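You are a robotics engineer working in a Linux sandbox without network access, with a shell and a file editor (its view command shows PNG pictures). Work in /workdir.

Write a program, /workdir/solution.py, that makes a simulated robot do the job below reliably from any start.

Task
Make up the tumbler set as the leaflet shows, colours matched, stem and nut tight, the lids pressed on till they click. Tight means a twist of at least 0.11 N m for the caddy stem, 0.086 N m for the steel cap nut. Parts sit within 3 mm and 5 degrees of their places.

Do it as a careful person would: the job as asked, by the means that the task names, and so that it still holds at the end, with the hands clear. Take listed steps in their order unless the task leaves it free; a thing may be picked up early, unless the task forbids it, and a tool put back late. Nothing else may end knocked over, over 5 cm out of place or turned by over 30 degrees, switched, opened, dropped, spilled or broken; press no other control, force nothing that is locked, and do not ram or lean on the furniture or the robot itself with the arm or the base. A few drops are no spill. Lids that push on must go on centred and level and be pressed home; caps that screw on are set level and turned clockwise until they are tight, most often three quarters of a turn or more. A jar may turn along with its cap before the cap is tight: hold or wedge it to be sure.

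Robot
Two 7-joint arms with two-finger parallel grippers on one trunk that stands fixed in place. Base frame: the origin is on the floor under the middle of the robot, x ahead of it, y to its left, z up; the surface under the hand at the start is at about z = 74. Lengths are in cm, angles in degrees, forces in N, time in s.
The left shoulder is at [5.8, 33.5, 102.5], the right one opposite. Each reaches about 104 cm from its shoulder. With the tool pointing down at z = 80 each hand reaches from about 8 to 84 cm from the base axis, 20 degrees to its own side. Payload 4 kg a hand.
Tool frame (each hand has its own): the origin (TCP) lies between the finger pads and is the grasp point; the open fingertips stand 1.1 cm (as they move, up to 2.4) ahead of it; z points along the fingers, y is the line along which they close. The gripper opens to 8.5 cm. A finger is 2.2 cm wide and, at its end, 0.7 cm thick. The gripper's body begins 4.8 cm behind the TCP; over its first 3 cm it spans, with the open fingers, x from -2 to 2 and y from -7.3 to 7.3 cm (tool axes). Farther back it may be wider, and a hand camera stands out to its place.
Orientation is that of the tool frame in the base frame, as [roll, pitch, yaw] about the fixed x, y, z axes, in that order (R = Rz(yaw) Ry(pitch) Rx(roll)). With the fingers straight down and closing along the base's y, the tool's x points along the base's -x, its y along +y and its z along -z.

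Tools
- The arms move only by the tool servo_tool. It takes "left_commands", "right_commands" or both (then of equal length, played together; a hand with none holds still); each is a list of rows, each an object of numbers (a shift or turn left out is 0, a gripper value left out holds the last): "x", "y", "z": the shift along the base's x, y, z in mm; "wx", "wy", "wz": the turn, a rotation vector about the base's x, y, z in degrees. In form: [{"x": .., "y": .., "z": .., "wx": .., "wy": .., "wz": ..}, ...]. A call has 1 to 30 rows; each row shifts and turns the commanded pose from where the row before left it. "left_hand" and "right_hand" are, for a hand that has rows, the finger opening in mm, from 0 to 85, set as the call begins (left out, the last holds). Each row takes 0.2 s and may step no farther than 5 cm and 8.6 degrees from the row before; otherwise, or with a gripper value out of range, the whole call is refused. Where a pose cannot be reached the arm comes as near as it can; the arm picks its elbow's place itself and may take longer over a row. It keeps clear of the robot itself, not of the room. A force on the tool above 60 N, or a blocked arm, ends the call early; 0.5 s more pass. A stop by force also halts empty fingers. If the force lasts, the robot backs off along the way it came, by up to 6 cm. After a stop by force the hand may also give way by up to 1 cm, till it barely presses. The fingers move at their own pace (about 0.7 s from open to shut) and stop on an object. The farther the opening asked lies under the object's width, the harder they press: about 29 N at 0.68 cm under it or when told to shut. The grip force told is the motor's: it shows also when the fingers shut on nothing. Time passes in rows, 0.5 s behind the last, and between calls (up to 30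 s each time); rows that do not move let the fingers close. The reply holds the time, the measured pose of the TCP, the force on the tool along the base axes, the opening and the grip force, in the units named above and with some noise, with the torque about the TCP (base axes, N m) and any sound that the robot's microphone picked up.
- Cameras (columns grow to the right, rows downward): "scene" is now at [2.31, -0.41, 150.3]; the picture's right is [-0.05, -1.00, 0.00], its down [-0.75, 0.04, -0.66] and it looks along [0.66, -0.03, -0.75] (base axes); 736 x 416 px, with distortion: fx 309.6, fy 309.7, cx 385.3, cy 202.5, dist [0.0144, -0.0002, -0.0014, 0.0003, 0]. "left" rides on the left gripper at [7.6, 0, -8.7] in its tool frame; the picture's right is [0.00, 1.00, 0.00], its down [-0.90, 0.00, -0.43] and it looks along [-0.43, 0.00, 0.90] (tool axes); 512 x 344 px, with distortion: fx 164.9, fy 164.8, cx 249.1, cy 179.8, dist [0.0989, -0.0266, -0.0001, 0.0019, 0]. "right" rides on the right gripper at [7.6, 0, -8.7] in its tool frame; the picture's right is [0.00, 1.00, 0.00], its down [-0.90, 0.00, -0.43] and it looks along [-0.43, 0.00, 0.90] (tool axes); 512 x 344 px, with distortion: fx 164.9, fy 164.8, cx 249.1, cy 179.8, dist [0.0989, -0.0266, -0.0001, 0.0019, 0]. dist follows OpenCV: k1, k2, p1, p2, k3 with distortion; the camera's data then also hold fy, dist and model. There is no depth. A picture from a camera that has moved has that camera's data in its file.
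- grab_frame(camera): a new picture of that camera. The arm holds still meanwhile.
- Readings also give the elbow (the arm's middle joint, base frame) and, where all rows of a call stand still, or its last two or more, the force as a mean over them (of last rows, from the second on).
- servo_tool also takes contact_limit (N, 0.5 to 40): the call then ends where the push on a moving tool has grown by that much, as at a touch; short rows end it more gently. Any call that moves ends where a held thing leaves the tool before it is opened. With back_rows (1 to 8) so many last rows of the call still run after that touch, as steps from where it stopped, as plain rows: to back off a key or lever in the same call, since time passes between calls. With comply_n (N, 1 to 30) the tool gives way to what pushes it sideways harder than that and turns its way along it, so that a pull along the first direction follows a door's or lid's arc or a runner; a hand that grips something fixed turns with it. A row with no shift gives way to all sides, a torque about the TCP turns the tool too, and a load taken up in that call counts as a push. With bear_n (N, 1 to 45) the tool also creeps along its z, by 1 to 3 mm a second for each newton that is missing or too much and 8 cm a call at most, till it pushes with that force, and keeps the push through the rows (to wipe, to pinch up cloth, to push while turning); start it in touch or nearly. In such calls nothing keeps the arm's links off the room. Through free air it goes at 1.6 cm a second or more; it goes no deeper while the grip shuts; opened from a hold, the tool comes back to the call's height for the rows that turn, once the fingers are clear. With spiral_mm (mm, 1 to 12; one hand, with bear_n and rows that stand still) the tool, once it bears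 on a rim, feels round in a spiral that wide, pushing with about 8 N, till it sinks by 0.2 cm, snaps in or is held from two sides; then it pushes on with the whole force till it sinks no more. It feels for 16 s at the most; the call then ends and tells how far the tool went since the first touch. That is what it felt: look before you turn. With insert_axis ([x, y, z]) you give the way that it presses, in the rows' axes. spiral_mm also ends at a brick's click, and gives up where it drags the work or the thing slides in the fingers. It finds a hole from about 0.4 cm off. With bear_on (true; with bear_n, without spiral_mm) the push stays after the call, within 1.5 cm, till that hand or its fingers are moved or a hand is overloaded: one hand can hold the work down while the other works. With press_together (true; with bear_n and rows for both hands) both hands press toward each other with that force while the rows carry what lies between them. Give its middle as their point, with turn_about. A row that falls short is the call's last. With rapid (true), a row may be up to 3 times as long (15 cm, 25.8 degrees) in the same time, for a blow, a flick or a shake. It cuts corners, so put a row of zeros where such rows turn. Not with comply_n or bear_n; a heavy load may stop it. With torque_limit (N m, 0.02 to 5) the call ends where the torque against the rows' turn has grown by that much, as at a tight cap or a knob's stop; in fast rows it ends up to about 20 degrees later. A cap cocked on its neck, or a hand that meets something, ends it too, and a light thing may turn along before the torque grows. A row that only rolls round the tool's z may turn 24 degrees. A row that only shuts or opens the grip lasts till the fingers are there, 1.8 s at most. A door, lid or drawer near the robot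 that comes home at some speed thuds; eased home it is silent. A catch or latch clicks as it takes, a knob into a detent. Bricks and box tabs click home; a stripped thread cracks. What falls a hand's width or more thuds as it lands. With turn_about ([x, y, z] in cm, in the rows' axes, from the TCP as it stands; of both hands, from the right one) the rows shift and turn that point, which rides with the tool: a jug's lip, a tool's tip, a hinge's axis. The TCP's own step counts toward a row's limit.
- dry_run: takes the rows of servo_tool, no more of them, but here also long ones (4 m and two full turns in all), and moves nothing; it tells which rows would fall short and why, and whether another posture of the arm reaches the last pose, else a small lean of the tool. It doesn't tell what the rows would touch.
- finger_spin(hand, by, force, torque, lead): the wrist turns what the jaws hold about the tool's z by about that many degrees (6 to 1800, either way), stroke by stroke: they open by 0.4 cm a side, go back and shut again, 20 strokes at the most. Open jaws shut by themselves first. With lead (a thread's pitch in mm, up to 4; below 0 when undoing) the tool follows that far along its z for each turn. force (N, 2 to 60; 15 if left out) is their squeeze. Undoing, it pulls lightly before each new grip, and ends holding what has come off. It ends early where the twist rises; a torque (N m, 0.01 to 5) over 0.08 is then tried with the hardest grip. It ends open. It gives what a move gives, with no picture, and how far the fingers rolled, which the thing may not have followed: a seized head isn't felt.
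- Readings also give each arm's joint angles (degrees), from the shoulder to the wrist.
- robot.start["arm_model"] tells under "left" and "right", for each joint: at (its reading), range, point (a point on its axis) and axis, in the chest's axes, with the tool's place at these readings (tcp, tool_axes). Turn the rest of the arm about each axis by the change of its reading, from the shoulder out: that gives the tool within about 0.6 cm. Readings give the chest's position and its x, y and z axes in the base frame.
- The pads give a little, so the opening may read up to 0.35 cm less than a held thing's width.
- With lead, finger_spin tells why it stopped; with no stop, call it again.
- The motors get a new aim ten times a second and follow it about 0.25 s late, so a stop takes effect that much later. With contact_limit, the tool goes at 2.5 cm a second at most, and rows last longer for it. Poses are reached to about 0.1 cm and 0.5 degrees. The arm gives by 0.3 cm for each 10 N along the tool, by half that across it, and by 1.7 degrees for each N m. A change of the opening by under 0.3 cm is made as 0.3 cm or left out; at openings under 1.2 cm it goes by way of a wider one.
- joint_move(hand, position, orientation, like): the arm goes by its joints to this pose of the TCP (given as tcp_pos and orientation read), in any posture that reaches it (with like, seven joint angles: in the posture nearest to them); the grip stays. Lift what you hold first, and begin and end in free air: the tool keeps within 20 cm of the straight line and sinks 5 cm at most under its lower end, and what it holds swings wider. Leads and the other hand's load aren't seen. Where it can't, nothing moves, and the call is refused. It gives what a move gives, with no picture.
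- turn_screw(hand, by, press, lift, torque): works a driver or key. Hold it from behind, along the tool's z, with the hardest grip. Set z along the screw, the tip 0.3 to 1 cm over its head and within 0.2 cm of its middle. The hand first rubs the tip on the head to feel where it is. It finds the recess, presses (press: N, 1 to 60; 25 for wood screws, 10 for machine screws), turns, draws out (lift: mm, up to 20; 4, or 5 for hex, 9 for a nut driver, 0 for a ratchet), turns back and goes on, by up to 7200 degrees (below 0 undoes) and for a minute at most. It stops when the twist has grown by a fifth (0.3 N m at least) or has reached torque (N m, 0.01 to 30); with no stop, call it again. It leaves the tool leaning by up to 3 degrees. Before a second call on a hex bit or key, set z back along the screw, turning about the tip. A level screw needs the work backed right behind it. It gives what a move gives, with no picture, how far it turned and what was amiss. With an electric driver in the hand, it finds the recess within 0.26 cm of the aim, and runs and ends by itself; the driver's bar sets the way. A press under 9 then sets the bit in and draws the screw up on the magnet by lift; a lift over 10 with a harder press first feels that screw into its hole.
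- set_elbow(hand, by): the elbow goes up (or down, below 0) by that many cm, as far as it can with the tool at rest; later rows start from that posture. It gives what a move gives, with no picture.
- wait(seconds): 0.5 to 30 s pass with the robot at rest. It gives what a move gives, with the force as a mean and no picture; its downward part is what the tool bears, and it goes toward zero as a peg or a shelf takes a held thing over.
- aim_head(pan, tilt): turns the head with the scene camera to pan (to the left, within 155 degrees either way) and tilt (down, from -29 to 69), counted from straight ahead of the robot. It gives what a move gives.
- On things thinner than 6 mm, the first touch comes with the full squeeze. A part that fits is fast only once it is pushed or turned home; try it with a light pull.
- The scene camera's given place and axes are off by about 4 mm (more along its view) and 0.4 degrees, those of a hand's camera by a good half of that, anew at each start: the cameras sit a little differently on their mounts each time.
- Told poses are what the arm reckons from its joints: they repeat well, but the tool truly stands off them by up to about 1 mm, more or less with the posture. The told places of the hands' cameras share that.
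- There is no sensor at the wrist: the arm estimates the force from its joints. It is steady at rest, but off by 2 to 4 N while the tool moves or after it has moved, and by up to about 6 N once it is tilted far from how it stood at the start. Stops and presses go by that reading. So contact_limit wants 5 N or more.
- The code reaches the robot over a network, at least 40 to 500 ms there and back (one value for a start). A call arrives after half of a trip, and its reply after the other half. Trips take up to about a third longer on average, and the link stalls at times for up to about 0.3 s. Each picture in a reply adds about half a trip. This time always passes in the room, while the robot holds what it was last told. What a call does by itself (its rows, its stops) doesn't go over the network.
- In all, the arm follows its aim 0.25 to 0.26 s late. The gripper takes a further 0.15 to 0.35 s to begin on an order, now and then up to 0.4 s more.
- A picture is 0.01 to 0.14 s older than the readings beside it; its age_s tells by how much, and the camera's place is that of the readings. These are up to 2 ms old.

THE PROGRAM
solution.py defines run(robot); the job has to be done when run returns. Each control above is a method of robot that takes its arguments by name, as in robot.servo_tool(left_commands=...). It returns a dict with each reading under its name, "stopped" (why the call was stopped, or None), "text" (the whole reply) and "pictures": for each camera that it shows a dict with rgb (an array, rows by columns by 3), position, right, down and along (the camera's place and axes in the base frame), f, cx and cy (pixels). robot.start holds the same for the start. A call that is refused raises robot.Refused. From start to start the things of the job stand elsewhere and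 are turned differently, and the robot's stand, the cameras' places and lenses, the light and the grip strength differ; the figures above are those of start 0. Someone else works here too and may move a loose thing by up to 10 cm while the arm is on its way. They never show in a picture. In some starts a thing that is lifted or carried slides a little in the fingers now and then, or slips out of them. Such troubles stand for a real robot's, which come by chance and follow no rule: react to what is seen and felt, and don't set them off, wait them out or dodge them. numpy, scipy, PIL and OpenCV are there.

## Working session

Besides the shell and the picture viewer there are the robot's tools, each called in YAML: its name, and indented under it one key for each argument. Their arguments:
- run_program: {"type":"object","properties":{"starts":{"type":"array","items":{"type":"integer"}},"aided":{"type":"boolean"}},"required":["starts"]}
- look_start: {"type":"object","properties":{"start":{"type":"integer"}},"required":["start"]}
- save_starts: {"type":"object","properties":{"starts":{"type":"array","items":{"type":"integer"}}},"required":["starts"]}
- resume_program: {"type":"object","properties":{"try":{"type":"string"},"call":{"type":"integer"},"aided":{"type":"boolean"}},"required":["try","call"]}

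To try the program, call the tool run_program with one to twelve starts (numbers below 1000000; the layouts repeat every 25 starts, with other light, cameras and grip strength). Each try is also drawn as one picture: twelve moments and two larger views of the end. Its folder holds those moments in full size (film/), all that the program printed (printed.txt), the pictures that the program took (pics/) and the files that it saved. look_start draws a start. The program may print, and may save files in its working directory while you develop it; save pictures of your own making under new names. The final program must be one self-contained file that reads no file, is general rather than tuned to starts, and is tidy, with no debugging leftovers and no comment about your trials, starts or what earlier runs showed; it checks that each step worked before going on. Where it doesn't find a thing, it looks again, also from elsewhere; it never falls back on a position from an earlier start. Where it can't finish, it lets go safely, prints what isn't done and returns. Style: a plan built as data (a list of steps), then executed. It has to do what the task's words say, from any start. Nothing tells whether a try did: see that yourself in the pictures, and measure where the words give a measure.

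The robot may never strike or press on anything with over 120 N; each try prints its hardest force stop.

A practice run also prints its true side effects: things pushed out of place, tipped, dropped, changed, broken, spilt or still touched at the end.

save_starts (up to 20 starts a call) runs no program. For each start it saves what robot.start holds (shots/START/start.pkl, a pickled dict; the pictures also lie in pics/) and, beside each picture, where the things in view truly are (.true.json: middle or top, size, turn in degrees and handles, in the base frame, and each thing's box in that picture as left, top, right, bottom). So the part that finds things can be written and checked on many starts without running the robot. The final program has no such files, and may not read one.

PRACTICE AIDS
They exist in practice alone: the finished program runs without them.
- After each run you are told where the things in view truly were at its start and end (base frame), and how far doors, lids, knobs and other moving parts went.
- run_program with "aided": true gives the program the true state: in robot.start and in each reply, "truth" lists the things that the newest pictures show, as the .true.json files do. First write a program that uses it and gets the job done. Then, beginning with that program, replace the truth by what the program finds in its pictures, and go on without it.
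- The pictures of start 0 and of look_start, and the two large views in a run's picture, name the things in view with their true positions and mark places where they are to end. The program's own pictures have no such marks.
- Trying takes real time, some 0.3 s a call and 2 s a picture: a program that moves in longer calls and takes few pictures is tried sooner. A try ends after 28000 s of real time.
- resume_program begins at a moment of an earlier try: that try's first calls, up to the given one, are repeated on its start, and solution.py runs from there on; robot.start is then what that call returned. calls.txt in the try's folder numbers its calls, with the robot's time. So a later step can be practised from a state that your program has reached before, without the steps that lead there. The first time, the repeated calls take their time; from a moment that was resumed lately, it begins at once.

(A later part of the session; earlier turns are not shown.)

```bash
cd /workdir && sed -n 1,92p src/40_room.py; sed -n 448,536p src/60_job.py; sed -n 1020,1070p src/60_job.py; cat src/70_plan.py
```

```text
# ----------------------------------------------------------------------------------------------
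# Keeping clear of things
# ----------------------------------------------------------------------------------------------

LEAFLET = (grid([LEAFLET_FRONT], np.arange(-30.0, 22, 2), np.arange(2.0, 36, 2)) @ [[1, 0, 0], [0, 1, 0], [0.3, 0, 1]]
           + UP * TABLE)
WIDE_BERTH = 1.8
STANCE_METRIC = np.array([1, 1, 1, 0.12, 0.25, 0.25])


class Room:
    """What a hand has to keep clear of: points on the things that stand about, and the surfaces under them."""

    def __init__(self, things, trays, caddy):
        self.things, self.trays, self.caddy = things, trays, caddy
        rims = [tray.place(square_outline(TRAY_HALF, 0.8)) for tray in trays]
        self.points = np.concatenate([thing.skin() for thing in things] + rims + [LEAFLET])

    def floor(self, places, margin=0.3):
        """The height of the surface under each place, with the caddy taken to be wider by a margin."""
        heights = floor_at(places, self.trays)
        if self.caddy.pose:
            local = self.caddy.pose.local(places)
            heights[abs(local[:, :2]).max(axis=1) < CADDY_HALF + margin] = CADDY_TOP
            heights[flat(abs(local) - WELLS[0]) < WELL_RADIUS - 0.3] = CADDY_TOP - WELL_DEPTH
        return heights

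    def bedded(self, shape, middle, azimuth):
        """The pose in which a slender shape lies across the surfaces and rims at a place, toward an azimuth."""
        half, way, slopes = shape.height / 2, turn(UP * azimuth)[:, 0], steps(0.3, 0.004)
        radii, along = np.array([(radius, z - half) for radius, *ends in shape.sections
                                 for z in np.linspace(*ends, 40)]).T
        places = middle + way * along[:, None]
        heights = self.floor(places, 0.0)
        for tray in self.trays:
            heights[abs(np.min(TRAY_HALF - abs(tray.local(places)[:, :2]), axis=1)) < 0.3] = TRAY_RIM
        rises = np.max(heights + radii - slopes[:, None] * along, axis=1)
        axis = unit(way + UP * slopes[rises.argmin()])
        return Pose(np.r_[middle[:2], rises.min()] - half * axis, frames_along(axis))

    def hand_gap(self, stance, width):
        """How far the hand is from the nearest thing (3 at most), and how high above the surface under it."""
        pose, boxes = stance.pose, hand_boxes(width)
        points = pose.local(self.points)
        points = points[np.all((points > boxes.min(axis=(0, 1)) - 3) & (points < boxes.max(axis=(0, 1)) + 3), axis=1)]
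        outside = np.maximum(np.maximum(boxes[:, 0] - points[:, None], points[:, None] - boxes[:, 1]), 0)
        corners = pose.place(hand_corners(width))
        return np.linalg.norm(outside, axis=2).min(initial=3.0), np.min(corners[:, 2] - self.floor(corners))

    def part_gap(self, part):
        """How far a part is from the nearest thing or surface."""
        points = part.pose.local(self.points)
        gaps = [np.hypot(np.maximum(flat(points) - radius, 0),
                         np.maximum(abs(points[:, 2] - (top + bottom) / 2) - (top - bottom) / 2, 0)).min()
                for radius, bottom, top in part.shape.sections]
        rims = np.concatenate(part.hulls(0))
        return min(*gaps, np.min(rims[:, 2] - self.floor(rims)))

    def admits(self, part, views):
        """Whether a part can be where it was measured: over the table, not sunk into it, and largely in view."""
        keel = np.array([part.pose.place(UP * z) - UP * radius * flat(part.pose.axis)
                         for radius, *ends in part.shape.sections for z in np.linspace(*ends, 8)])
        shown = np.concatenate([view.shows(part.skin(), self.things) for view in views])
        sunk = np.max(self.floor(keel, -0.6) - keel[:, 2])
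        farthest = STEEL_LIMIT if part.kind == "nut" else LEAFLET_FRONT + 1
        return TABLE_FRONT - 2 < part.middle[0] < farthest and sunk < 0.55 and shown.mean() > 0.35

    def bears(self, part, feet, axes):
        """For each foot place and axis, whether a slender part would rest there: upright, or held up on both halves.

        What runs along the foot of the leaflet is its border.
        """
        along = np.linspace(0.2, part.shape.height - 0.2, 17)[:, None]
        stations = (feet[:, None] + axes[:, None] * along).reshape(-1, 3)
        free = (stations[:, 2] > self.floor(stations, -0.5) - 0.1) & (stations[:, 0] < LEAFLET_FRONT)
        nearest = KDTree(self.points).query(stations, distance_upper_bound=1.1)[0]
        held = ((stations[:, 2] < self.floor(stations) + 1.0) | (nearest < 1.1)).reshape(-1, 17)
        return (free.reshape(-1, 17).all(axis=1) & (stations[8::17, 0] < LEAFLET_FRONT - 2)
                & held[:, :9].any(axis=1) & (held[:, 8:].any(axis=1) | (axes[:, 2] > 0.98)))

    def gap(self, hand, stance):
        """How far a hand, with what it holds, would be from everything."""
        gaps = self.hand_gap(stance, hand.width)
        return min(*gaps, self.part_gap(replace(hand.load, pose=stance.pose @ hand.hold)) if hand.load else 3.0)

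    def in_sight(self, points, eye):
        """The share of the points that nothing hides from the eye."""
        return 1 - np.mean(np.any([thing.blocks(thing.pose.local(points), thing.pose.local(eye), 0.0)
                                   for thing in self.things], axis=0))

    def leavings(self, arm, part, hold, place, rise, tilt=0.0, roll=USUAL_ROLL):
        """The reachable stances in which a held part touches down on a place."""
        stances = [Stance.holding(hold, part.shape.resting(place, azimuth, tilt), azimuth)
                   for azimuth in range(0, 360, 10)]
        return self.reachable(arm, part, stances, FITTINGS[part.kind].diameter + SLACK, place, rise, roll)

    def landings(self, arm, part, hold, side):
        """The ways in which a hand can set a part down on one of its sides, as (free spot, tilt, stances).

        A part that is laid down does not point away from the robot, so that it can be stood up from there.
        """
        def lies_well(stance):
            lying = part.shape.resting(spot + UP, bearing_of((stance.pose @ hold).axis), 90)
            return lying.axis[0] < 0.35 and room.part_gap(replace(part, pose=lying)) > 0.95

        room, tilts = self.bench.room(part), landing_tilts(part, hold, side)
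        spots = self.free_spots(part, min(part.shape.height / 2, 4.5) if side == "side" else 0) if tilts else []
        for tilt, spot in product(tilts, spots[:20] + spots[20::6]):
            stances = [stance for _, stance in self.leavings(arm, part, hold, spot + 0.3 * UP, HOVER, tilt)
                       if side != "side" or lies_well(stance)]
            if side == "side" and part.shape.slender:
                yield from ((spot, tilt, [stance]) for stance in stances[::3])
            elif len(stances) > 1:
                yield spot, tilt, stances

    def free_spots(self, part, reach):
        """Level places with room for a part, or for a thing of some reach, those handiest for both arms first."""
        bench, room, reach = self.bench, self.bench.room(part), max(reach, part.shape.radius, 2.0)
        spots = grid(np.arange(52.0, 76, 2), bench.caddy.pose.pos[1] + np.arange(-44.0, 45, 2), [0])
        spots[:, 2] = room.floor(spots)
        level = np.all([room.floor(spots + (reach + 1.5) * spoke) == spots[:, 2] for spoke in ring(12)], axis=0)
        tall = room.points[room.points[:, 2] > TRAY_RIM + 0.1]
        return sorted((spot for spot in spots[level & (spots[:, 2] <= TRAY_FLOOR)]
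                       if flat(tall - spot).min() > reach + 2.5 and flat(room.points - spot).min() > reach + 1.5),
                      key=lambda spot: max(flat(spot - arm.chain.shoulder) for arm in self.arms))

    def can_carry(self, arm, part, hold, take, leave):
        hand = Hand(arm.chain, FITTINGS[part.kind].diameter, part, hold)
        return self.bench.room(part).route(hand, take.raised(LIFT), leave) is not None

    def choose_grasp(self, part, pose, goal, rise):
        """The arm, the hold and its stances that take a part from a pose straight to `rise` above a place; or None.

        It is a usual hold, unless the part is slender and has fallen over.
        """
        fitting, fallen, choices = FITTINGS[part.kind], part.shape.slender and pose.tilt > 20, []
        holds = [(-0.12 * rank, fitting.hold(lean)) for rank, lean in enumerate(fitting.leans)]
        if fallen:
            holds += [(worth - 3, hold) for group in fitting.odd_holds(replace(part, pose=pose))
                      for worth, hold in group[:2] if fitting.serves(hold)]
        for arm, (worth, hold) in product(self.arms, holds):
            leaving = self.takings(arm, part, hold, pose) and self.leavings(arm, part, hold, goal, rise)
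            taking = leaving and self.takings(arm, part, hold, pose, arm.chain.roll(leaving[0][1]))
            if len(taking) > (0 if fallen else 1) and len(leaving) > 1:
                choices.append((worth + taking[:2][-1][0] + leaving[1][0], arm, hold, taking, leaving[0][1]))
        for _, arm, hold, taking, leave in sorted(choices, key=lambda choice: -choice[0])[:4]:
            if self.can_carry(arm, part, hold, taking[0][1], leave.raised(rise)):
                return arm, hold, [stance for _, stance in taking]
        return None

    def best_taking(self, arm, part, holds):
        """The first of a few of these holds that a hand can get on a part, as (merit, arm, hold, stances); or None."""
        for worth, hold in holds[::len(holds) // 6 + 1]:
            taking = self.takings(arm, part, hold, part.pose)
            if taking:
                merit = worth + taking[0][0] - abs(taking[0][1].lean) / 90 - 0.15 * part.shunted.count(arm.side)
                return merit, arm, hold, [stance for _, stance in taking]
        return None

    def choose_detour(self, part):
        """The arm, any hold and its stances that take a part to a free spot, if possible to stand there; or None."""
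        fitting = FITTINGS[part.kind]
        usual, odd = [[(-lean / 80, fitting.hold(lean))] for lean in (0, 10, 20, 30)], list(fitting.odd_holds(part))
        for groups, side in [(groups, side) for side in resting_sides(part) for groups in (usual, odd)]:
            groups = [[(worth, hold) for worth, hold in holds
                       if any(clears(part, hold, tilt) for tilt in landing_tilts(part, hold, side))]
                      for holds in groups]
            choices = filter(None, (self.best_taking(arm, part, holds) for holds in groups for arm in self.arms))
            for _, arm, hold, stances in sorted(choices, key=lambda choice: -choice[0])[:12]:
                ends = (leavings[0].raised(HOVER) for *_, leavings in islice(self.landings(arm, part, hold, side), 2))
                if any(self.can_carry(arm, part, hold, stances[0], end) for end in ends):
                    return arm, hold, stances
        return None

    def sight_before_taking(self, arm, part):
        """Measure a part from just above; returns whether it is still at its place. If in doubt, it is lost."""
        bench, view, before = self.bench, arm.look(), part.pose
        bench.note_moves(view, part)
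        if part.studied:
    # -- getting clear

    def back_off(self):
        """Let go of anything that is not a load, and lift the hands clear; high if it is not known where a thing is."""
        for arm in self.arms:
            arm.aim = arm.pose
            if not arm.load and arm.read("grasp_force") > 5 and arm.width > 0.2:
                arm.jaws(min(arm.width + SLACK, OPEN))
            if self.bench.room(arm.load).gap(arm.hand, arm.stance) < 1.5 and arm.chain.ease(arm.stance.raised(3)) > 0:
                arm.rise(3.0)
            roll = arm.read("joint angles")[6]
            unwound = replace(arm.stance, azimuth=arm.stance.azimuth + arm.chain.outward * math.copysign(30, roll))
            if abs(roll) > 168 and self.bench.room(arm.load).gap(arm.hand, unwound) > 1.0:
                arm.glide(unwound)
            rise = CLEAR_HEIGHT - arm.pose.pos[2]
            if (self.bench.lost() or self.bench.caddy.missed) and rise > 1:
                self.go(arm, [Stance.of(arm.aim).raised(share * rise) for share in (1, 0.7, 0.4, 0)])

    def recover(self, trouble):
        """Get ready to try a step again; if a hand was held up, things are not where they were thought to be."""
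        self.back_off()
        if self.bench.caddy.missed:
            self.find_caddy_again()
        if isinstance(trouble, Blocked) and all(arm.mount for arm in self.arms):
            for arm in self.arms:
                self.look_over(arm)

    def withdraw(self):
        """Let go, set down whatever a hand still carries, and take both hands aside."""
        self.back_off()
        for arm in self.arms:
            if arm.load:
                self.put_down(arm)
        for arm in self.arms:
            self.park(arm)


# ----------------------------------------------------------------------------------------------
# The plan
# ----------------------------------------------------------------------------------------------

@dataclass(frozen=True)
class Step:
    aim: str
    action: object
    arguments: tuple = ()


WELL_NAMES = ("far left", "far right", "near right", "near left")
TRIES = 6


def make_plan():
    plan = [Step("find the kit and draw the caddy near", Job.get_bearings),
            Step("set the stem on its stud", Job.fit, ("stem",)),
            Step("screw the stem tight", Job.screw_down, ("stem",)),
            Step("slide the grip on", Job.fit, ("grip",)),
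            Step("set the cap nut on", Job.fit, ("nut",)),
            Step("screw the cap nut tight", Job.screw_down, ("nut",))]
    for kind in ("boot", "tumbler", "lid", "straw"):
        for well, name in enumerate(WELL_NAMES):
            plan.append(Step(f"put the {name} {kind} in", Job.fit, (kind, well)))
            if kind == "lid":
                plan.append(Step(f"press the {name} lid till it clicks", Job.press_lid, (well,)))
    return plan + [Step("take the hands away", Job.withdraw)]


def carry_out(job, step):
    """Try a step until it works; returns whether it did."""
    setback = None
    for _ in range(TRIES):
        try:
            if setback:
                job.recover(setback)
            step.action(job, *step.arguments)
            return True
        except Trouble as trouble:
            setback = trouble
            print(f"{step.aim}: {trouble}")
    return False


def run(robot):
    job, (*work, finish) = Job(robot), make_plan()
    undone = list(dropwhile(lambda step: carry_out(job, step), work))
    job.bench.caddy.missed = False  # the hands can be taken away without it
    if not carry_out(job, finish):
        undone.append(finish)
    print("Not done: " + "; ".join(step.aim for step in undone) if undone else "The tumbler set is made up.")
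```

```bash
cd /workdir && cat dev/fake.py; cat dev/t_straw_take.py; grep -n "TRAY\|TABLE" src/10_head.py src/20_vision.py | head -30; grep -n "def tray_\|def hand_corners\|def hand_points\|def tip_reach\|def hand_boxes" -A16 src/*.py | cut -d- -f3- | head -110
```

```text
"""Kinematic stand-in for planner tests (dev only)."""
import sys; sys.path.insert(0,'/workdir/dev')
from lib import *
class Refused(Exception): pass
class Fake:
    Refused=Refused
    def __init__(s,n):
        s.start=pickle.load(open(f'/workdir/shots/{n}/start.pkl','rb')); s.clock=0; s.calls=0
        s.C={h:Chain(s.start,h) for h in ('left','right')}; s.q={h:np.array(s.start[h+'_joint angles']) for h in s.C}
        s.aim={h:s.C[h].forward(s.q[h])[0] for h in s.C}; s.w={h:8.5 for h in s.C}
    def elbow(s,h,q):
        C=s.C[h]; link=Pose(np.zeros(3))
        for p,r in list(zip(C.points,turn(C.axes*(q-C.rest)[:,None])))[:3]: link=link@Pose(p-r@p,r)
        return link.place(C.points[3])
    def reply(s):
        r=dict(stopped=None,text='',clock=s.clock); s.calls+=1
        for h in s.C:
            t=s.C[h].forward(s.q[h])[0]
            r.update({h+'_tcp_pos':t.pos,h+'_orientation':Rotation.from_matrix(t.rot).as_euler('xyz',degrees=True),h+'_joint angles':s.q[h],h+'_width':s.w[h],h+'_elbow':s.elbow(h,s.q[h]),h+'_force':np.zeros(3)})
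        return r
    def ik(s,h,g):
        C=s.C[h]; q=s.q[h]
        for _ in range(3):
            t,_,J=C.forward(q); m=np.r_[(g.pos-t.pos)/100,Rotation.from_matrix(g.rot@t.rot.T).as_rotvec()]
            q=q+np.degrees(J.T@np.linalg.solve(J@J.T+1e-5*np.eye(6),m))
        if np.any(q<C.limits[:,0]-.5) or np.any(q>C.limits[:,1]+.5): s.bad=getattr(s,'bad',0)+1; s.bad==1 and print('   FAKE: limit',h,q.round())
        s.q[h]=q
    def servo_tool(s,**k):
        for h in s.C:
            if h+'_hand' in k: s.w[h]=k[h+'_hand']/10
            for r in k.get(h+'_commands',[]):
                d=np.array([r.get(a,0) for a in 'xyz'])/10; w=np.array([r.get('w'+a,0) for a in 'xyz'])
                if np.linalg.norm(d)>5 or np.linalg.norm(w)>8.6: raise Refused(f'row too long {d} {w}')
                s.aim[h]=Pose(s.aim[h].pos+d,turn(w)@s.aim[h].rot); s.clock+=.2
                if d.any() or w.any(): s.ik(h,s.aim[h])
        s.clock+=.9; return s.reply()
    def set_elbow(s,hand,by):
        C=s.C[hand]; goal=s.elbow(hand,s.q[hand])[2]+by
        for _ in range(80):
            q=s.q[hand]; n=np.linalg.svd(C.forward(q)[2])[2][-1]*2; z=s.elbow(hand,q)[2]
            c=min((q+n,q-n),key=lambda x:abs(s.elbow(hand,x)[2]-goal))
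            if abs(s.elbow(hand,c)[2]-goal)>=abs(z-goal) or np.any(c<C.limits[:,0]) or np.any(c>C.limits[:,1]): break
            s.q[hand]=c; s.ik(hand,s.aim[hand])
        s.clock+=2; return s.reply()
    def grab_frame(s,camera): return dict(pictures={camera:s.scene})
    def joint_move(s,hand,position,orientation,like):
        s.q[hand]=np.array(like,float); s.aim[hand]=Pose(np.array(position),Rotation.from_euler('xyz',orientation,degrees=True).as_matrix()); s.ik(hand,s.aim[hand]); s.ik(hand,s.aim[hand]); return s.reply()
exec(open('/workdir/dev/t_case.py').read())
o=undump('/workdir/dev/straw_fits.pkl'); seen=[]
for c in sorted(o,key=lambda c:c['e']):
    if c['e']<0.5 and not any(c['run']==d['run'] and np.linalg.norm(c['mid']-d['mid'])<0.9 for d in seen): seen.append(c)
seen.sort(key=lambda c:(c['run'],c['ns'][-1]))
only=[int(a) for a in args[1:]]
for i,c in enumerate(seen):
    if i%2==int(args[0]) and (not only or i in only):
        try: job,p=case(c['run'],c['ns'][-1],'straw',c['mid'],c['pose'].axis)
        except StopIteration: continue
        print(i,c['run'][-7:],(c['mid']-job.bench.caddy.pose.pos*[1,1,0]).round(1),c['pose'].axis.round(1),end=' '); finish(job,p)
src/10_head.py:22:TABLE = 74.0
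src/10_head.py:23:TABLE_FRONT, LEAFLET_FRONT, TABLE_HALF = 45.0, 83.5, 60.0
src/10_head.py:25:TRAY_FLOOR = TABLE + 0.6
src/10_head.py:26:TRAY_RIM = TABLE + 1.25
src/10_head.py:27:TRAY_HALF = np.array([15.2, 14.2])
src/10_head.py:28:HOLDER_ROW = np.array([[10.7, 11.0 - 5.22 * index, TRAY_FLOOR - TRAY_RIM] for index in range(4)])  # on their tray
src/10_head.py:29:CADDY_TOP = TABLE + 2.2
src/10_head.py:314:        return rings + [Band("wood", self.pose.place(square_outline([CADDY_HALF] * 2, 0.5)), CADDY_TOP - TABLE)]
src/10_head.py:340:        return [self.pose.place(grid(sides, sides, [TABLE - CADDY_TOP, 0]))]
src/20_vision.py:24:        table = self.read(self.smooth, grid(np.arange(46.0, 84), np.arange(-55.0, 50), [TABLE]))
src/20_vision.py:132:        along = steps(TABLE_HALF + 10, 2)
src/20_vision.py:133:        border = np.concatenate([grid([TABLE_FRONT + 0.5], along, [TABLE]), grid([farthest], along[::-1], [TABLE])])
src/20_vision.py:341:    warmth = from_above(view, (red - blue) / (red + blue + 20), TRAY_RIM)
src/20_vision.py:343:    lines *= from_above(view, view.unexplained([caddy]), TRAY_RIM) * (outward * (WORK_AREA[1] - caddy.pose.pos[1]) > 0)
src/20_vision.py:344:    outside = np.concatenate([square_outline(TRAY_HALF + gap, 0.2) for gap in (-1.4, 1.4)])
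src/20_vision.py:345:    pose, score = find_square(lines.astype(np.float32), square_outline(TRAY_HALF, 0.2), outside, TRAY_RIM, steps(20, 1))
src/20_vision.py:351:    heights = np.full(len(places), TABLE)
src/20_vision.py:353:        heights[np.all(abs(tray.local(places)[:, :2]) < TRAY_HALF, axis=1)] = TRAY_FLOOR
src/20_vision.py:418:        feet = grid(*WORK_AREA, [TABLE])
src/20_vision.py:512:        middles[:, 2] = np.clip(middles[:, 2], TABLE - 0.3 + depth(axes), around[2] + 3 + depth(axes))
src/20_vision.py:631:        table = view.read(view.hsv, grid(np.arange(46.0, 82), np.arange(-55.0, 50), [TABLE]))
src/20_vision.py:654:        mouths = self.view.read(cv2.dilate(self.mouth, np.ones((5, 5))), tips + 1.3 * UP) * (tips[:, 2] > TABLE + 11)
src/20_vision.py:687:    points = grid(steps(17, 0.35), steps(17, 0.35), np.arange(TABLE + 0.55, TABLE + 16.5, 0.35)) + place * [1, 1, 0]
src/20_vision.py:688:    points = points[(points[:, 0] > TABLE_FRONT - 3) & (points[:, 0] < LEAFLET_FRONT - 0.5)]
src/10_head.py:146:def tip_reach(width):
    """How far the fingertips stand ahead of the TCP at an opening."""
    return 1.1 + 0.94 * (math.sqrt(5.715 ** 2 - (width / 2 - 0.5) ** 2) - 4.31)


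src/10_head.py:151:def hand_boxes(width):
    """The gripper at an opening, as boxes (lower corner, upper corner) in the tool frame."""
    half, tip = width / 2, tip_reach(width)
    finger = [((-1.1, half, tip - 1.5), (1.1, half + 0.8, tip)),
              ((-1.1, half, tip - 3.8), (1.1, half + 1.2, tip - 1.5)),
              ((-1.8, half - 0.2, tip - 5.2), (1.8, half + 3.2, tip - 3.8)),
              ((-2.0, max(half - 1.6, 0), -7.8), (2.0, min(half + 4.4, 7.3), tip - 5.2))]
    mirrored = [((lo[0], -hi[1], lo[2]), (hi[0], -lo[1], hi[2])) for lo, hi in finger]
    body = [((-2.0, -3.6, -7.8), (2.0, 3.6, -4.8)),
            ((-2.0, -7.3, -10.3), (2.0, 7.3, -6.8)),
            ((-5.9, -2.3, -12.2), (-3.0, 2.3, -8.3)),
            ((-3.8, -2.2, -22.0), (3.8, 2.2, -10.2)),
            ((-2.2, -3.8, -22.0), (2.2, 3.8, -10.2)),
            ((-4.8, -6.0, -36.0), (4.8, 6.0, -21.0)),
            ((3.0, -4.7, -17.5), (8.5, 4.7, -13.5)),
            ((5.7, -2.3, -11.8), (10.4, 2.3, -7.8))]
    return np.array(finger + mirrored + body, float)

src/10_head.py:170:def hand_corners(width):
    return hand_boxes(width)[:, grid([0, 1], [0, 1], [0, 1]), [0, 1, 2]].reshape(-1, 3)


@dataclass
class Pose:
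    pos: np.ndarray
    rot: np.ndarray = field(default_factory=lambda: np.eye(3))

    @property
    def axis(self):
        return self.rot[:, 2]

    @property
    def tilt(self):
        return angle_between(self.axis, UP)
```

```bash
cd /workdir && cat dev/t_case.py; cat dev/lib.py; cat dev/e_drop2.py; ls runs/*/ck_22.pkl | tail -30; nproc; grep -n '"straw"' src/10_head.py; grep -n "^class Part" -A62 src/10_head.py; grep -n "def square_outline" -A10 src/10_head.py
```

```text
# planner on a saved state: case(run, vfile, kind, colour, middle, axis) -> job, part
import sys; args=sys.argv[1:]; sys.argv=sys.argv[:1]
exec(open('/workdir/dev/t_plan.py').read())
class K(J):
    def let_go(s,arm,foot,width=None):
        s.laid=arm.pose@arm.hold; s.log+=f' t{s.laid.tilt:.0f}'; p=arm.load; m=s.laid.place(UP*p.shape.height/2); m[2]=s.bench.room(p).floor(m[None])[0]; t=s.laid.tilt; s.laid=p.shape.resting(m,bearing_of(s.laid.axis),0 if t<62 else p.shape.lying if t<120 else 180); J.let_go(s,arm,foot)
    def find(s,part,seat=None): part.pose=s.laid; part.studied=True
    def pick(s,part,arm,hold,stances):
        s.log+=f' pick {arm.side[0]} L{stances[0].lean:.0f}b{stances[0].bank:.0f}/{stances[0].azimuth%360:.0f} lam{lean_of(hold):.0f} h{-hold.pos@hold.axis:.1f}'; J.pick(s,part,arm,hold,stances)
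def case(run,v,kind,middle,axis,colour=None):
    n=int(run.split('start')[1])%25; f=Fake(n); job=K(f); job.f=f; job.log=''; job.bench=undump(f'/workdir/runs/{run}/v{v:03d}.pkl')['bench']; job.withdraw()
    p=next(p for p in job.bench.lost() if p.kind==kind); axis=unit(np.array(axis,float)); p.pose=Pose(np.array(middle)-axis*p.shape.height/2,frames_along(axis)); p.studied=True
    return job,p
def finish(job,p):
    well=job.bench.caddy.colours.index(p.colour) if p.colour in COLOURS else sum(q.kind=='straw' for q in job.bench.caddy.parts) if p.kind=='straw' else None
    t0=time.time()
    try: job.fit(p.kind,well)
    except Trouble as e: job.log+=f' [{e}]'
    print(p.name,job.log,f'cpu {time.time()-t0:.0f}',flush=True)
import glob, json, pickle, sys, time
import numpy as np
from PIL import Image, ImageDraw
exec(''.join(open(f).read() for f in sorted(glob.glob('/workdir/src/[0-8]*.py'))),globals())
def LOG(*a,low=False):
    if VERBOSE[0]: print(*a)
VERBOSE=[0]
np.set_printoptions(precision=2,suppress=True,linewidth=170)
def pic(f):
    if f.endswith('.pkl'): return pickle.load(open(f,'rb'))
    p=json.load(open(f[:-4]+'.json')); p['rgb']=np.array(Image.open(f).convert('RGB')); return p
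NOM=Pose(np.array([7.58,0,-8.7]),np.array([[0,1,0],[-0.9028,0,-0.43],[-0.43,0,0.9028]]).T)
def handview(f,mount=None,width=8.5):
    p=pic(f); v=View(p,mount); v.hand=(v.told@NOM.inverse(),width); return v
def truth(s):
    th={}
    for c in ['scene','left','right']:
        for t in json.load(open(f'/workdir/shots/{s%25}/pics/000_{c}.true.json'))['things']:
            th[(t['name'],tuple(t['centre']))]=t
    out={}
    for (n,c),t in th.items():
        w=n.split(); k={'tumbler caddy':'caddy','steel straw':'straw','round caddy grip':'grip'}.get(n) or w[0]+' '+w[-1]
        out.setdefault(k,[]).append(np.array([c[0],c[1],t['foot_top_z'][0],t['yaw']]))
    return out
def draw(view,items,scale=3,box=None):
    im=Image.fromarray(view.image.astype(np.uint8)); im=im.resize((im.width*scale,im.height*scale),Image.BICUBIC); d=ImageDraw.Draw(im); allp=[]
    for thing,pose,others in items:
        _,px,_=view.edges(thing,pose,others); allp.append(px)
        for u,v in (px+.5)*scale: d.rectangle([u-.5,v-.5,u+.5,v+.5],fill=(255,0,0))
    if isinstance(box,str):
        a=np.concatenate(allp)
        if not len(a): return im
        box=np.r_[a.min(0)-12,a.max(0)+12]
    return im.crop(tuple(int(b*scale) for b in box)) if box is not None else im
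def sheet(ims,out,cols,cell=None):
    if cell: 
        ims=[m.resize((max(1,int(m.width*min(cell/m.width,cell/m.height))),max(1,int(m.height*min(cell/m.width,cell/m.height)))),Image.LANCZOS) for m in ims]
    w=max(m.width for m in ims);h=max(m.height for m in ims); W=Image.new('RGB',(w*cols,h*((len(ims)+cols-1)//cols)))
    for i,m in enumerate(ims): W.paste(m,((i%cols)*w,(i//cols)*h))
    W.save(out)
KINDS = ('Room','Hand','Job', 'Bench', 'Arm', 'Link', 'Chain', 'Pose', 'Part', 'Caddy', 'Stance', 'View', 'Band')
class _U(pickle.Unpickler):
    def persistent_load(self, n): return None if n == 'robot' else globals()[n]
def undump(name): return _U(open(name,'rb')).load()
def saved(f):
    d=undump(f); v=View(d['pic'],d['mount'],d['hand'],d['balance']); return v,d

class _P(pickle.Pickler):
    def persistent_id(self, o):
        if isinstance(o, type) and globals().get(o.__name__) is o and o.__name__ in KINDS: return o.__name__
def dump(o, name):
    with open(name, 'wb') as f: _P(f).dump(o)

def drop(job, kind, well, how, rnd):
    """dev only: take a part and let it fall."""
    b = job.bench; part = job.part_for(kind, well); fitting = FITTINGS[kind]; seat = job.seat(kind, well); rise = fitting.depth + HOVER
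    arm = job.fetch(part, seat, rise); room = b.room(part)
    for k in range(200):
        tilt, height = rnd.uniform(-8, 8) * (how != 'seat'), rnd.uniform(3, 9)
        if how == 'seat':
            place = seat + np.r_[rnd.normal(0, 0.45, 2), 0]; height = fitting.depth + rnd.uniform(0.4, 1.5)
        elif how == 'caddy':
            place = b.caddy.pose.place(np.r_[rnd.uniform(-9.5, 9.5, 2), 0]); height = rnd.uniform(3.2, 6) + (9 if kind in ('grip', 'nut', 'lid') else 0)
            if flat(place - b.caddy.pose.pos) < 5: continue
        else:
            place = np.array([rnd.uniform(54, 70), b.caddy.pose.pos[1] + rnd.uniform(-32, 32), 0]); place[2] = room.floor(place[None])[0]
            rim = min(flat(t.place(square_outline(TRAY_HALF, 0.8)) - place).min() for t in b.trays.values())
            if place[2] > 76 or flat(room.points[room.points[:, 2] > 75.4] - place).min() < 5.5: continue
            if how == 'rim' and not 0.6 < rim < 1.8: continue
            if how == 'side':
                tilt, height = -rnd.uniform(*((15, 35) if part.shape.slender else (45, 75))), rnd.uniform(1.5, 4)
                if place[2] < 74.3 or rim < 4: continue
        stances = [Stance.holding(arm.hold, part.shape.resting(place, az, tilt), az).raised(height) for az in rnd.permutation(np.arange(0, 360, 15))]
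        stances = [s for s in stances if arm.chain.ease(s) > 1 and room.gap(arm.hand, s) > 0.35 and min(room.hand_gap(s, fitting.diameter + SLACK)) > 0.5]
        if stances and job.way(arm, stances, 0):
            job.go(arm, stances); break
    else:
        return LOG('no drop', low=True)
    part.pose = arm.pose @ arm.hold; arm.load = None
    LOG('DROP', part.name, how, part.middle, round(part.pose.tilt), round(height, 1), low=True)
    part.lose(); arm.jaws(fitting.diameter + SLACK); arm.stay(8); job.recover(None)

def run(robot):
    job, plan = Job(robot), make_plan(); rnd = np.random.default_rng(1 + int(100 * robot.start['left_tcp_pos'][0]))
    hows = dict(stem=['side', 'side', 'caddy'], grip=['flat', 'rim', 'caddy', 'seat'], nut=['flat', 'side', 'caddy', 'rim'],
                tumbler=['side', 'caddy', 'seat', 'rim'], straw=['side', 'flat'])
    wells = list(rnd.permutation(4)[:1]); failed = set()
    if not carry_out(job, plan[0]): return
    for step in plan[1:-1]:
        well = step.arguments[-1] if isinstance(step.arguments[-1], int) else None
        if (well is None and 'stem' in failed) or well in failed or well not in wells + [None] or step.action is Job.screw_down and (step.arguments == ('nut',) or 'stem' in failed): continue
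        if step.action is Job.fit and step.arguments[0] in hows:
            try: drop(job, step.arguments[0], well, rnd.choice(hows[step.arguments[0]]), rnd)
            except Trouble as e: LOG('drop trouble', e, low=True); job.back_off()
        if not carry_out(job, step):
            print('FAILED', step.aim); failed.add('stem' if well is None else well)
            for p in job.bench.lost(): p.last_seen = None
            if any(a.load for a in job.arms): return
    carry_out(job, plan[-1])
runs/044_start6/ck_22.pkl
runs/044_start7/ck_22.pkl
runs/046_start12/ck_22.pkl
runs/046_start13/ck_22.pkl
runs/046_start15/ck_22.pkl
runs/046_start16/ck_22.pkl
runs/046_start20/ck_22.pkl
runs/046_start22/ck_22.pkl
runs/046_start8/ck_22.pkl
runs/046_start9/ck_22.pkl
runs/047_start20/ck_22.pkl
runs/048_start110/ck_22.pkl
runs/048_start111/ck_22.pkl
runs/048_start114/ck_22.pkl
runs/048_start117/ck_22.pkl
runs/048_start118/ck_22.pkl
runs/048_start119/ck_22.pkl
runs/057_start1001/ck_22.pkl
runs/057_start1002/ck_22.pkl
runs/057_start1003/ck_22.pkl
runs/057_start1005/ck_22.pkl
runs/057_start1014/ck_22.pkl
runs/057_start1059/ck_22.pkl
runs/057_start39/ck_22.pkl
runs/057_start46/ck_22.pkl
runs/059_start58/ck_22.pkl
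runs/064_start171/ck_22.pkl
runs/064_start174/ck_22.pkl
runs/066_start160/ck_22.pkl
runs/066_start174/ck_22.pkl
2
78:    "straw": Shape(((0.4, 0, 11.6), (0.6, 11.6, 14.2)), ((0.4, 0), (0.6, 11.6), (0.6, 14.2), (0.3, 14.2)), lying=89.0),
211:class Part:
212-    """A round part; its pose has the origin in the middle of its foot and z along its axis.
213-
214-    In a grip, `squash` is the share of its width that is left along its y. It is taken to stand upright unless it has
215-    been `studied` from several sides, and is `elusive` once a search for it has failed. The jaws missed it at the
216-    `misread` poses, and did not get it from the `fumbled` stances. The hands on the `shunted` sides had to set it down
217-    on the way to its seat. `turned` counts the degrees it was screwed down.
218-    """
219-    kind: str
220-    colour: str
221-    pose: Pose = None
222-    last_seen: np.ndarray = None
223-    squash: float = 1.0
224-    studied: bool = False
225-    elusive: bool = False
226-    misread: tuple = ()
227-    fumbled: tuple = ()
228-    shunted: tuple = ()
229-    turned: float = 0.0
230-    clicked: bool = False
231-
232-    @property
233-    def shape(self):
234-        return SHAPES[self.kind]
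235-
236-    @property
237-    def name(self):
238-        return f"{self.colour} {self.kind}" if self.colour in COLOURS else self.kind
239-
240-    @property
241-    def middle(self):
242-        return self.pose.place(UP * self.shape.height / 2)
243-
244-    @property
245-    def flipped(self):
246-        """Its pose, end for end."""
247-        return self.pose @ Pose(UP * self.shape.height, turn([180, 0, 0]))
248-
249-    def lose(self):
250-        self.last_seen, self.pose, self.squash, self.studied = self.middle, None, 1.0, False
251-
252-    def outline(self, eye):
253-        """Points on the edges that may show from the eye, and their tangents, in the part's frame."""
254-        points, tangents = [], []
255-        for radius, height in self.shape.circles:
256-            spokes = ring(max(12, int(radius * 24)))
257-            points.append(spokes * radius + UP * height)
258-            tangents.append(np.cross(UP, spokes))
259-        bearing = math.atan2(eye[1], eye[0])
260-        for radius, bottom, top in self.shape.sections:
261-            if flat(eye) > 1.2 * radius and top - bottom > 0.5:
262-                heights = np.arange(bottom + 0.2, top - 0.1, 0.3)[:, None]
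263-                for side in (-1, 1):
264-                    angle = bearing + side * math.acos(radius / flat(eye))
265-                    points.append(radius * np.array([math.cos(angle), math.sin(angle), 0]) + UP * heights)
266-                    tangents.append(UP + 0 * heights)
267-        points, tangents = np.concatenate(points), np.concatenate(tangents)
268-        shown = ~self.blocks(points, eye, -0.07)
269-        return points[shown] * [1, self.squash, 1], tangents[shown] * [1, self.squash, 1]
270-
271-    def hulls(self, margin):
272-        """Sets of points whose convex hulls make up the part."""
273-        return [self.pose.place(np.concatenate([ring(16) * (radius + margin) + UP * z for z in (bottom, top)]))
365:def square_outline(half, step):
366-    """Points along the sides of a rectangle with these half lengths."""
367-    along_x, along_y = np.arange(-half[0], half[0], step), np.arange(-half[1], half[1], step)
368-    return np.concatenate([grid(along_x, [-half[1], half[1]], [0]), grid([-half[0], half[0]], along_y, [0])])
369-
370-
```

```bash
cd /workdir && sed -n 1,200p src/50_bench.py; sed -n 885,911p src/60_job.py
```

```text
# ----------------------------------------------------------------------------------------------
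# What is known of the table
# ----------------------------------------------------------------------------------------------

class Bench:
    """The caddy, the trays and the parts, where they were last seen; a part that is not found has no pose."""

    def __init__(self):
        self.caddy, self.trays = Caddy(None), {}
        self.parts = [Part(kind, colour) for kind in ("tumbler", "boot", "lid") for colour in COLOURS]
        self.parts += [Part("stem", "wood"), Part("grip", "brown")] + [Part("holder", "wood") for _ in COLOURS]
        self.parts += [Part("straw", "steel") for _ in COLOURS] + [Part("nut", "steel"), Part("pin", "steel")]

    def of_kind(self, kind):
        return [part for part in self.parts if part.kind == kind]

    def part(self, kind, colour=None):
        return next(part for part in self.of_kind(kind) if colour in (None, part.colour))

    def things(self, *but):
        return [thing for thing in [self.caddy] + self.parts if thing.pose is not None and thing not in but]

    def loose(self, *but):
        """The parts that stand or lie about."""
        return self.things(self.caddy, *self.caddy.parts, *but)

    def lost(self):
        return [part for part in self.parts if part.pose is None and part.last_seen is not None]

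    def coloured(self):
        """Everything that accounts for some colour in a picture."""
        rims = [Band("wood", tray.place(square_outline(TRAY_HALF, 0.8)), TRAY_RIM - TABLE)
                for tray in self.trays.values()]
        return self.things() + self.caddy.bands + rims

    def room(self, *but):
        return Room(self.things(*but), list(self.trays.values()), self.caddy)

    def fill_stands(self):
        """As the kit comes, a straw stands in each holder and the stem on a pin."""
        for straw, holder in zip(self.of_kind("straw"), self.of_kind("holder")):
            straw.pose = holder.pose
        self.part("pin").pose = self.part("stem").pose

    def place_caddy(self, view):
        """Look for the bare caddy in a view; returns whether it shows."""
        caddy = find_caddy(view)
        if caddy:
            self.caddy = replace(caddy, colours=ring_colours(view, caddy))
        return caddy is not None

    def place_holders(self, view):
        """Put the row of holders on the tray where most of it shows; the straws that stand in them go along."""
        holders, trays = self.of_kind("holder"), list(self.trays.values())
        straws = [straw for straw in self.loose() if straw.kind == "straw"]
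        others = self.things(*holders, *straws)
        for places in (tray.place(HOLDER_ROW) for tray in trays):
            scores = [spot(view, holders[0], trays, others, place)[1] for place in places]
            LOG("holders", places[0], np.array(scores))
            if sum(score > 0.55 for score in scores) >= 2:
                stands = [(straw, holder) for straw, holder in product(straws, holders)
                          if holder.pose and flat(straw.pose.pos - holder.pose.pos) < 1 and straw.pose.tilt < 15]
                for holder, place in zip(holders, places):
                    holder.pose = Pose(place)
                for straw, holder in stands:
                    straw.pose = holder.pose

    def search(self, view):
        """Look anywhere in a view for the coloured parts that have not been seen yet."""
        unseen = [part for part in self.parts if part.pose is None and part.last_seen is None and part.colour in TINTS]
        spot_all(view, unseen, list(self.trays.values()), self.things())

    def glinting(self, view):
        """The pose in which the nut seems to stand, or None."""
        pose, score = spot(view, self.part("nut"), list(self.trays.values()), self.things())
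        return pose if score > 0.8 else None

    def patches(self, view, part):
        """The places that have much of the part's colour to spare, those near where it was last seen first."""
        places = grid(*WORK_AREA, [TRAY_RIM])
        chart = from_above(view, colour_chart(view, part, self.coloured()), TRAY_RIM + 0.5)
        amount = cv2.GaussianBlur(chart, (0, 0), 1.0 + part.shape.radius).ravel()
        amount *= (places[:, 0] < LEAFLET_FRONT) & (abs(places[:, 1] - self.caddy.pose.pos[1]) < TABLE_HALF - 5)
        if part.last_seen is not None:
            amount *= 1 - flat(places - part.last_seen) / 80
        while amount.max() > 0.25:
            place = places[amount.argmax()]
            amount[flat(places - place) < 3 + part.shape.height / 2] = 0
            yield place

    def likely_places(self, view, part):
        """Where a lost part may be, to judge by a view.

        Steel shows badly, so it is also sought under the place where it was last seen: first of all, unless it is the
        nut and may have bounced away. The nut may only glint. The stem does not show on the caddy.
        """
        places = list(islice(self.patches(view, part), 2))
        if part.colour == "steel" and part.last_seen is not None:
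            bounced = part.kind == "nut" and part.last_seen[2] > CADDY_TOP + 2
            places.insert(1 if bounced else 0, np.r_[part.last_seen[:2], TRAY_RIM])
        if part.kind == "nut" and (pose := self.glinting(view)):
            places.insert(1, np.r_[pose.pos[:2], TRAY_RIM])
        return places + [self.caddy.pose.pos] * (part.kind == "stem")

    def nut_places(self, near):
        """Where the nut may rest near a place: on the table or a flat part, or high up on the grip or its thread."""
        if near[2] > CADDY_TOP + 5:
            places = grid(steps(2.1, 0.15), steps(2.1, 0.15), [0]) + near
            places[flat(places - near) < 1.1] = near + UP * FITTINGS["nut"].proud
            return places[flat(places - near) < SHAPES["grip"].radius]
        places = grid(steps(3.6, 0.15), steps(3.6, 0.15), [0]) + near
        places[:, 2] = self.room().floor(places, 0.0)
        for other in self.loose():
            if other.kind in ("lid", "grip"):
                places[flat(places - other.middle) < other.shape.radius, 2] = other.middle[2] + other.shape.height / 2
        return places

    def measure_fallen(self, views, part, place, guess):
        """The best fit of a part that lies in any way near a place."""
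        room = self.room()
        if part.kind == "straw":
            return measure_straw(views, part, place, guess, room)
        if part.kind == "nut":
            return measure_nut(views, part, self.nut_places(place), room.things)
        poses = poses_by_colour(views, part, self.coloured(), place) + [guess]
        if part.kind == "stem" and flat(place - self.caddy.pose.pos) < CADDY_HALF:
            poses += poses_by_edges([view.without(self.caddy.bands[-1:]) for view in views], part, self.caddy.pose.pos)
        return at_rest(views, part, measure_anyhow(views, part, poses, room.things), room)

    def spot_near(self, view, part, within):
        """Where a standing part shows best near its place, how well, and the other things that count in the view."""
        others = [thing for thing in self.things(part) if flat(thing.pose.pos - part.pose.pos) > 1.0]
        return *spot(view, part, list(self.trays.values()), others, part.pose.pos, within), others

    def sighted(self, view, part, within=1.2, needed=0.55):
        """How well the outline of a standing part fits near its place, where it is then put; 0 if it does not show."""
        pose, score, others = self.spot_near(view, part, within)
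        if not score > needed:
            return 0.0
        fit = measure([view], part, pose, others=others, search=0.6)
        part.pose = fit.pose if fit.good else pose
        return max(fit.support, 0.01)

    def identify(self, view, part):
        """Which part stands in a part's place; it changes places with one of its colour that suits clearly better."""
        def merit(candidate):
            pose, score, others = self.spot_near(view, replace(candidate, pose=part.pose), 1.8)
            return score + measure([view], candidate, pose, others=others, search=0.6).support if pose else math.nan

        for other in self.parts:
            if (other.colour == part.colour in COLOURS and other is not part and other not in self.caddy.parts
                    and not other.studied and merit(other) > max(merit(part) + 0.25, 1.6)):
                LOG("swap", part.name, other.name, part.pose.pos, low=True)
                part.pose, other.pose = other.pose, part.pose
                part.last_seen, other.last_seen = other.last_seen, part.last_seen
                return other
        return part

    def note_moves(self, view, *but):
        """Follow any coloured part that a view shows to have left its place; one near by that has gone is lost."""
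        for part in self.loose(*but):
            if part.colour in TINTS and part.kind != "holder" and not part.studied:
                score = self.spot_near(view, part, 1.2)[1]
                if score < 0.2 and not self.sighted(view, part, 11.0, 0.8):
                    LOG("gone?", part.name, round(score, 2), round(flat(part.pose.pos - view.eye)), low=True)
                    if part.colour in COLOURS and flat(part.pose.pos - view.eye) < 20:
                        part.lose()

    def caddy_sighted(self, view):
        """Whether the caddy, with what is fitted to it, shows at or near its place; if so it is measured anew."""
        caddy, others = self.caddy, self.loose()
        for shift, step, swing in ((0.3, 0.1, 2), (1.8, 0.2, 24)):
            near = steps(shift, step)
            changes = grid(near, near, [0], [0], [0], steps(swing, 2))
            rough = best_match([view], caddy, caddy.pose, changes, others=others)[0]
            fit = measure([view], caddy, rough, LYING_FLAT, others)
            LOG("caddy", len(caddy.parts), fit.pose.pos - caddy.pose.pos, round(fit.pose.yaw, 1), round(fit.support, 2), fit.points, low=fit.support < 0.7)
            needed = np.interp(len(caddy.parts), [3, 4, 10], [0.75, 0.6, 0.5])
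            caddy.missed = not (fit.support > needed and fit.points > 40)
            if not caddy.missed:
                caddy.move_to(fit.pose)
                break
        return not caddy.missed

    def knocked_out(self, view, part):
        """Whether a fitted part's colour and outline are gone while the caddy is in its place; if so it is lost."""
        others = self.things(part)
        LOG("base", part.name, round(colour_share(view, part, others), 2), low=not colour_share(view, part, others) > 0.6)
        if not colour_share(view, part, others) < 0.3 or measure([view], part, part.pose, others=others).support > 0.52:
            return False
        pose = part.pose
        self.caddy.parts.remove(part)
        part.lose()
        if self.caddy_sighted(view):
            return True
        part.pose = pose
        self.caddy.parts.append(part)
        return False
        return False

    def insert(self, arm, well, rise):
        """Take the held part to its seat, leave it there, and see that it is in."""
        part = arm.load
        leaving = self.leavings(arm, part, arm.hold, self.seat(part.kind, well), rise, roll=arm.read("joint angles")[6])
        azimuth = self.go(arm, [stance for _, stance in leaving], rise).azimuth
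        if not any(self.lower(arm, self.line_up(arm, well, azimuth, miss)) for miss in MISSES):
            self.put_down(arm)
            raise Trouble(f"the {part.name} does not go in")
        self.let_go(arm, self.seat(part.kind, well) + UP * FITTINGS[part.kind].proud)
        arm.rise(3.0)
        if part.kind != "nut" and not self.measure_fitted(arm.look(), part, 0.15):
            part.lose()
            raise Trouble(f"the {part.name} is not in its seat")

    def fit(self, kind, well=None):
        """Bring a part to its seat; if the part that it goes into has been knocked out, that one first."""
        part, rise, base = self.part_for(kind, well), FITTINGS[kind].depth + HOVER, FITTINGS[kind].base
        if base and not self.fitted(base, well):
            self.fit(base, well)
        arm = self.fetch(part, self.seat(kind, well), rise)
        if arm:
            self.insert(arm, well, rise)
        self.bench.caddy.parts.append(part)

    def press_lid(self, well):
```

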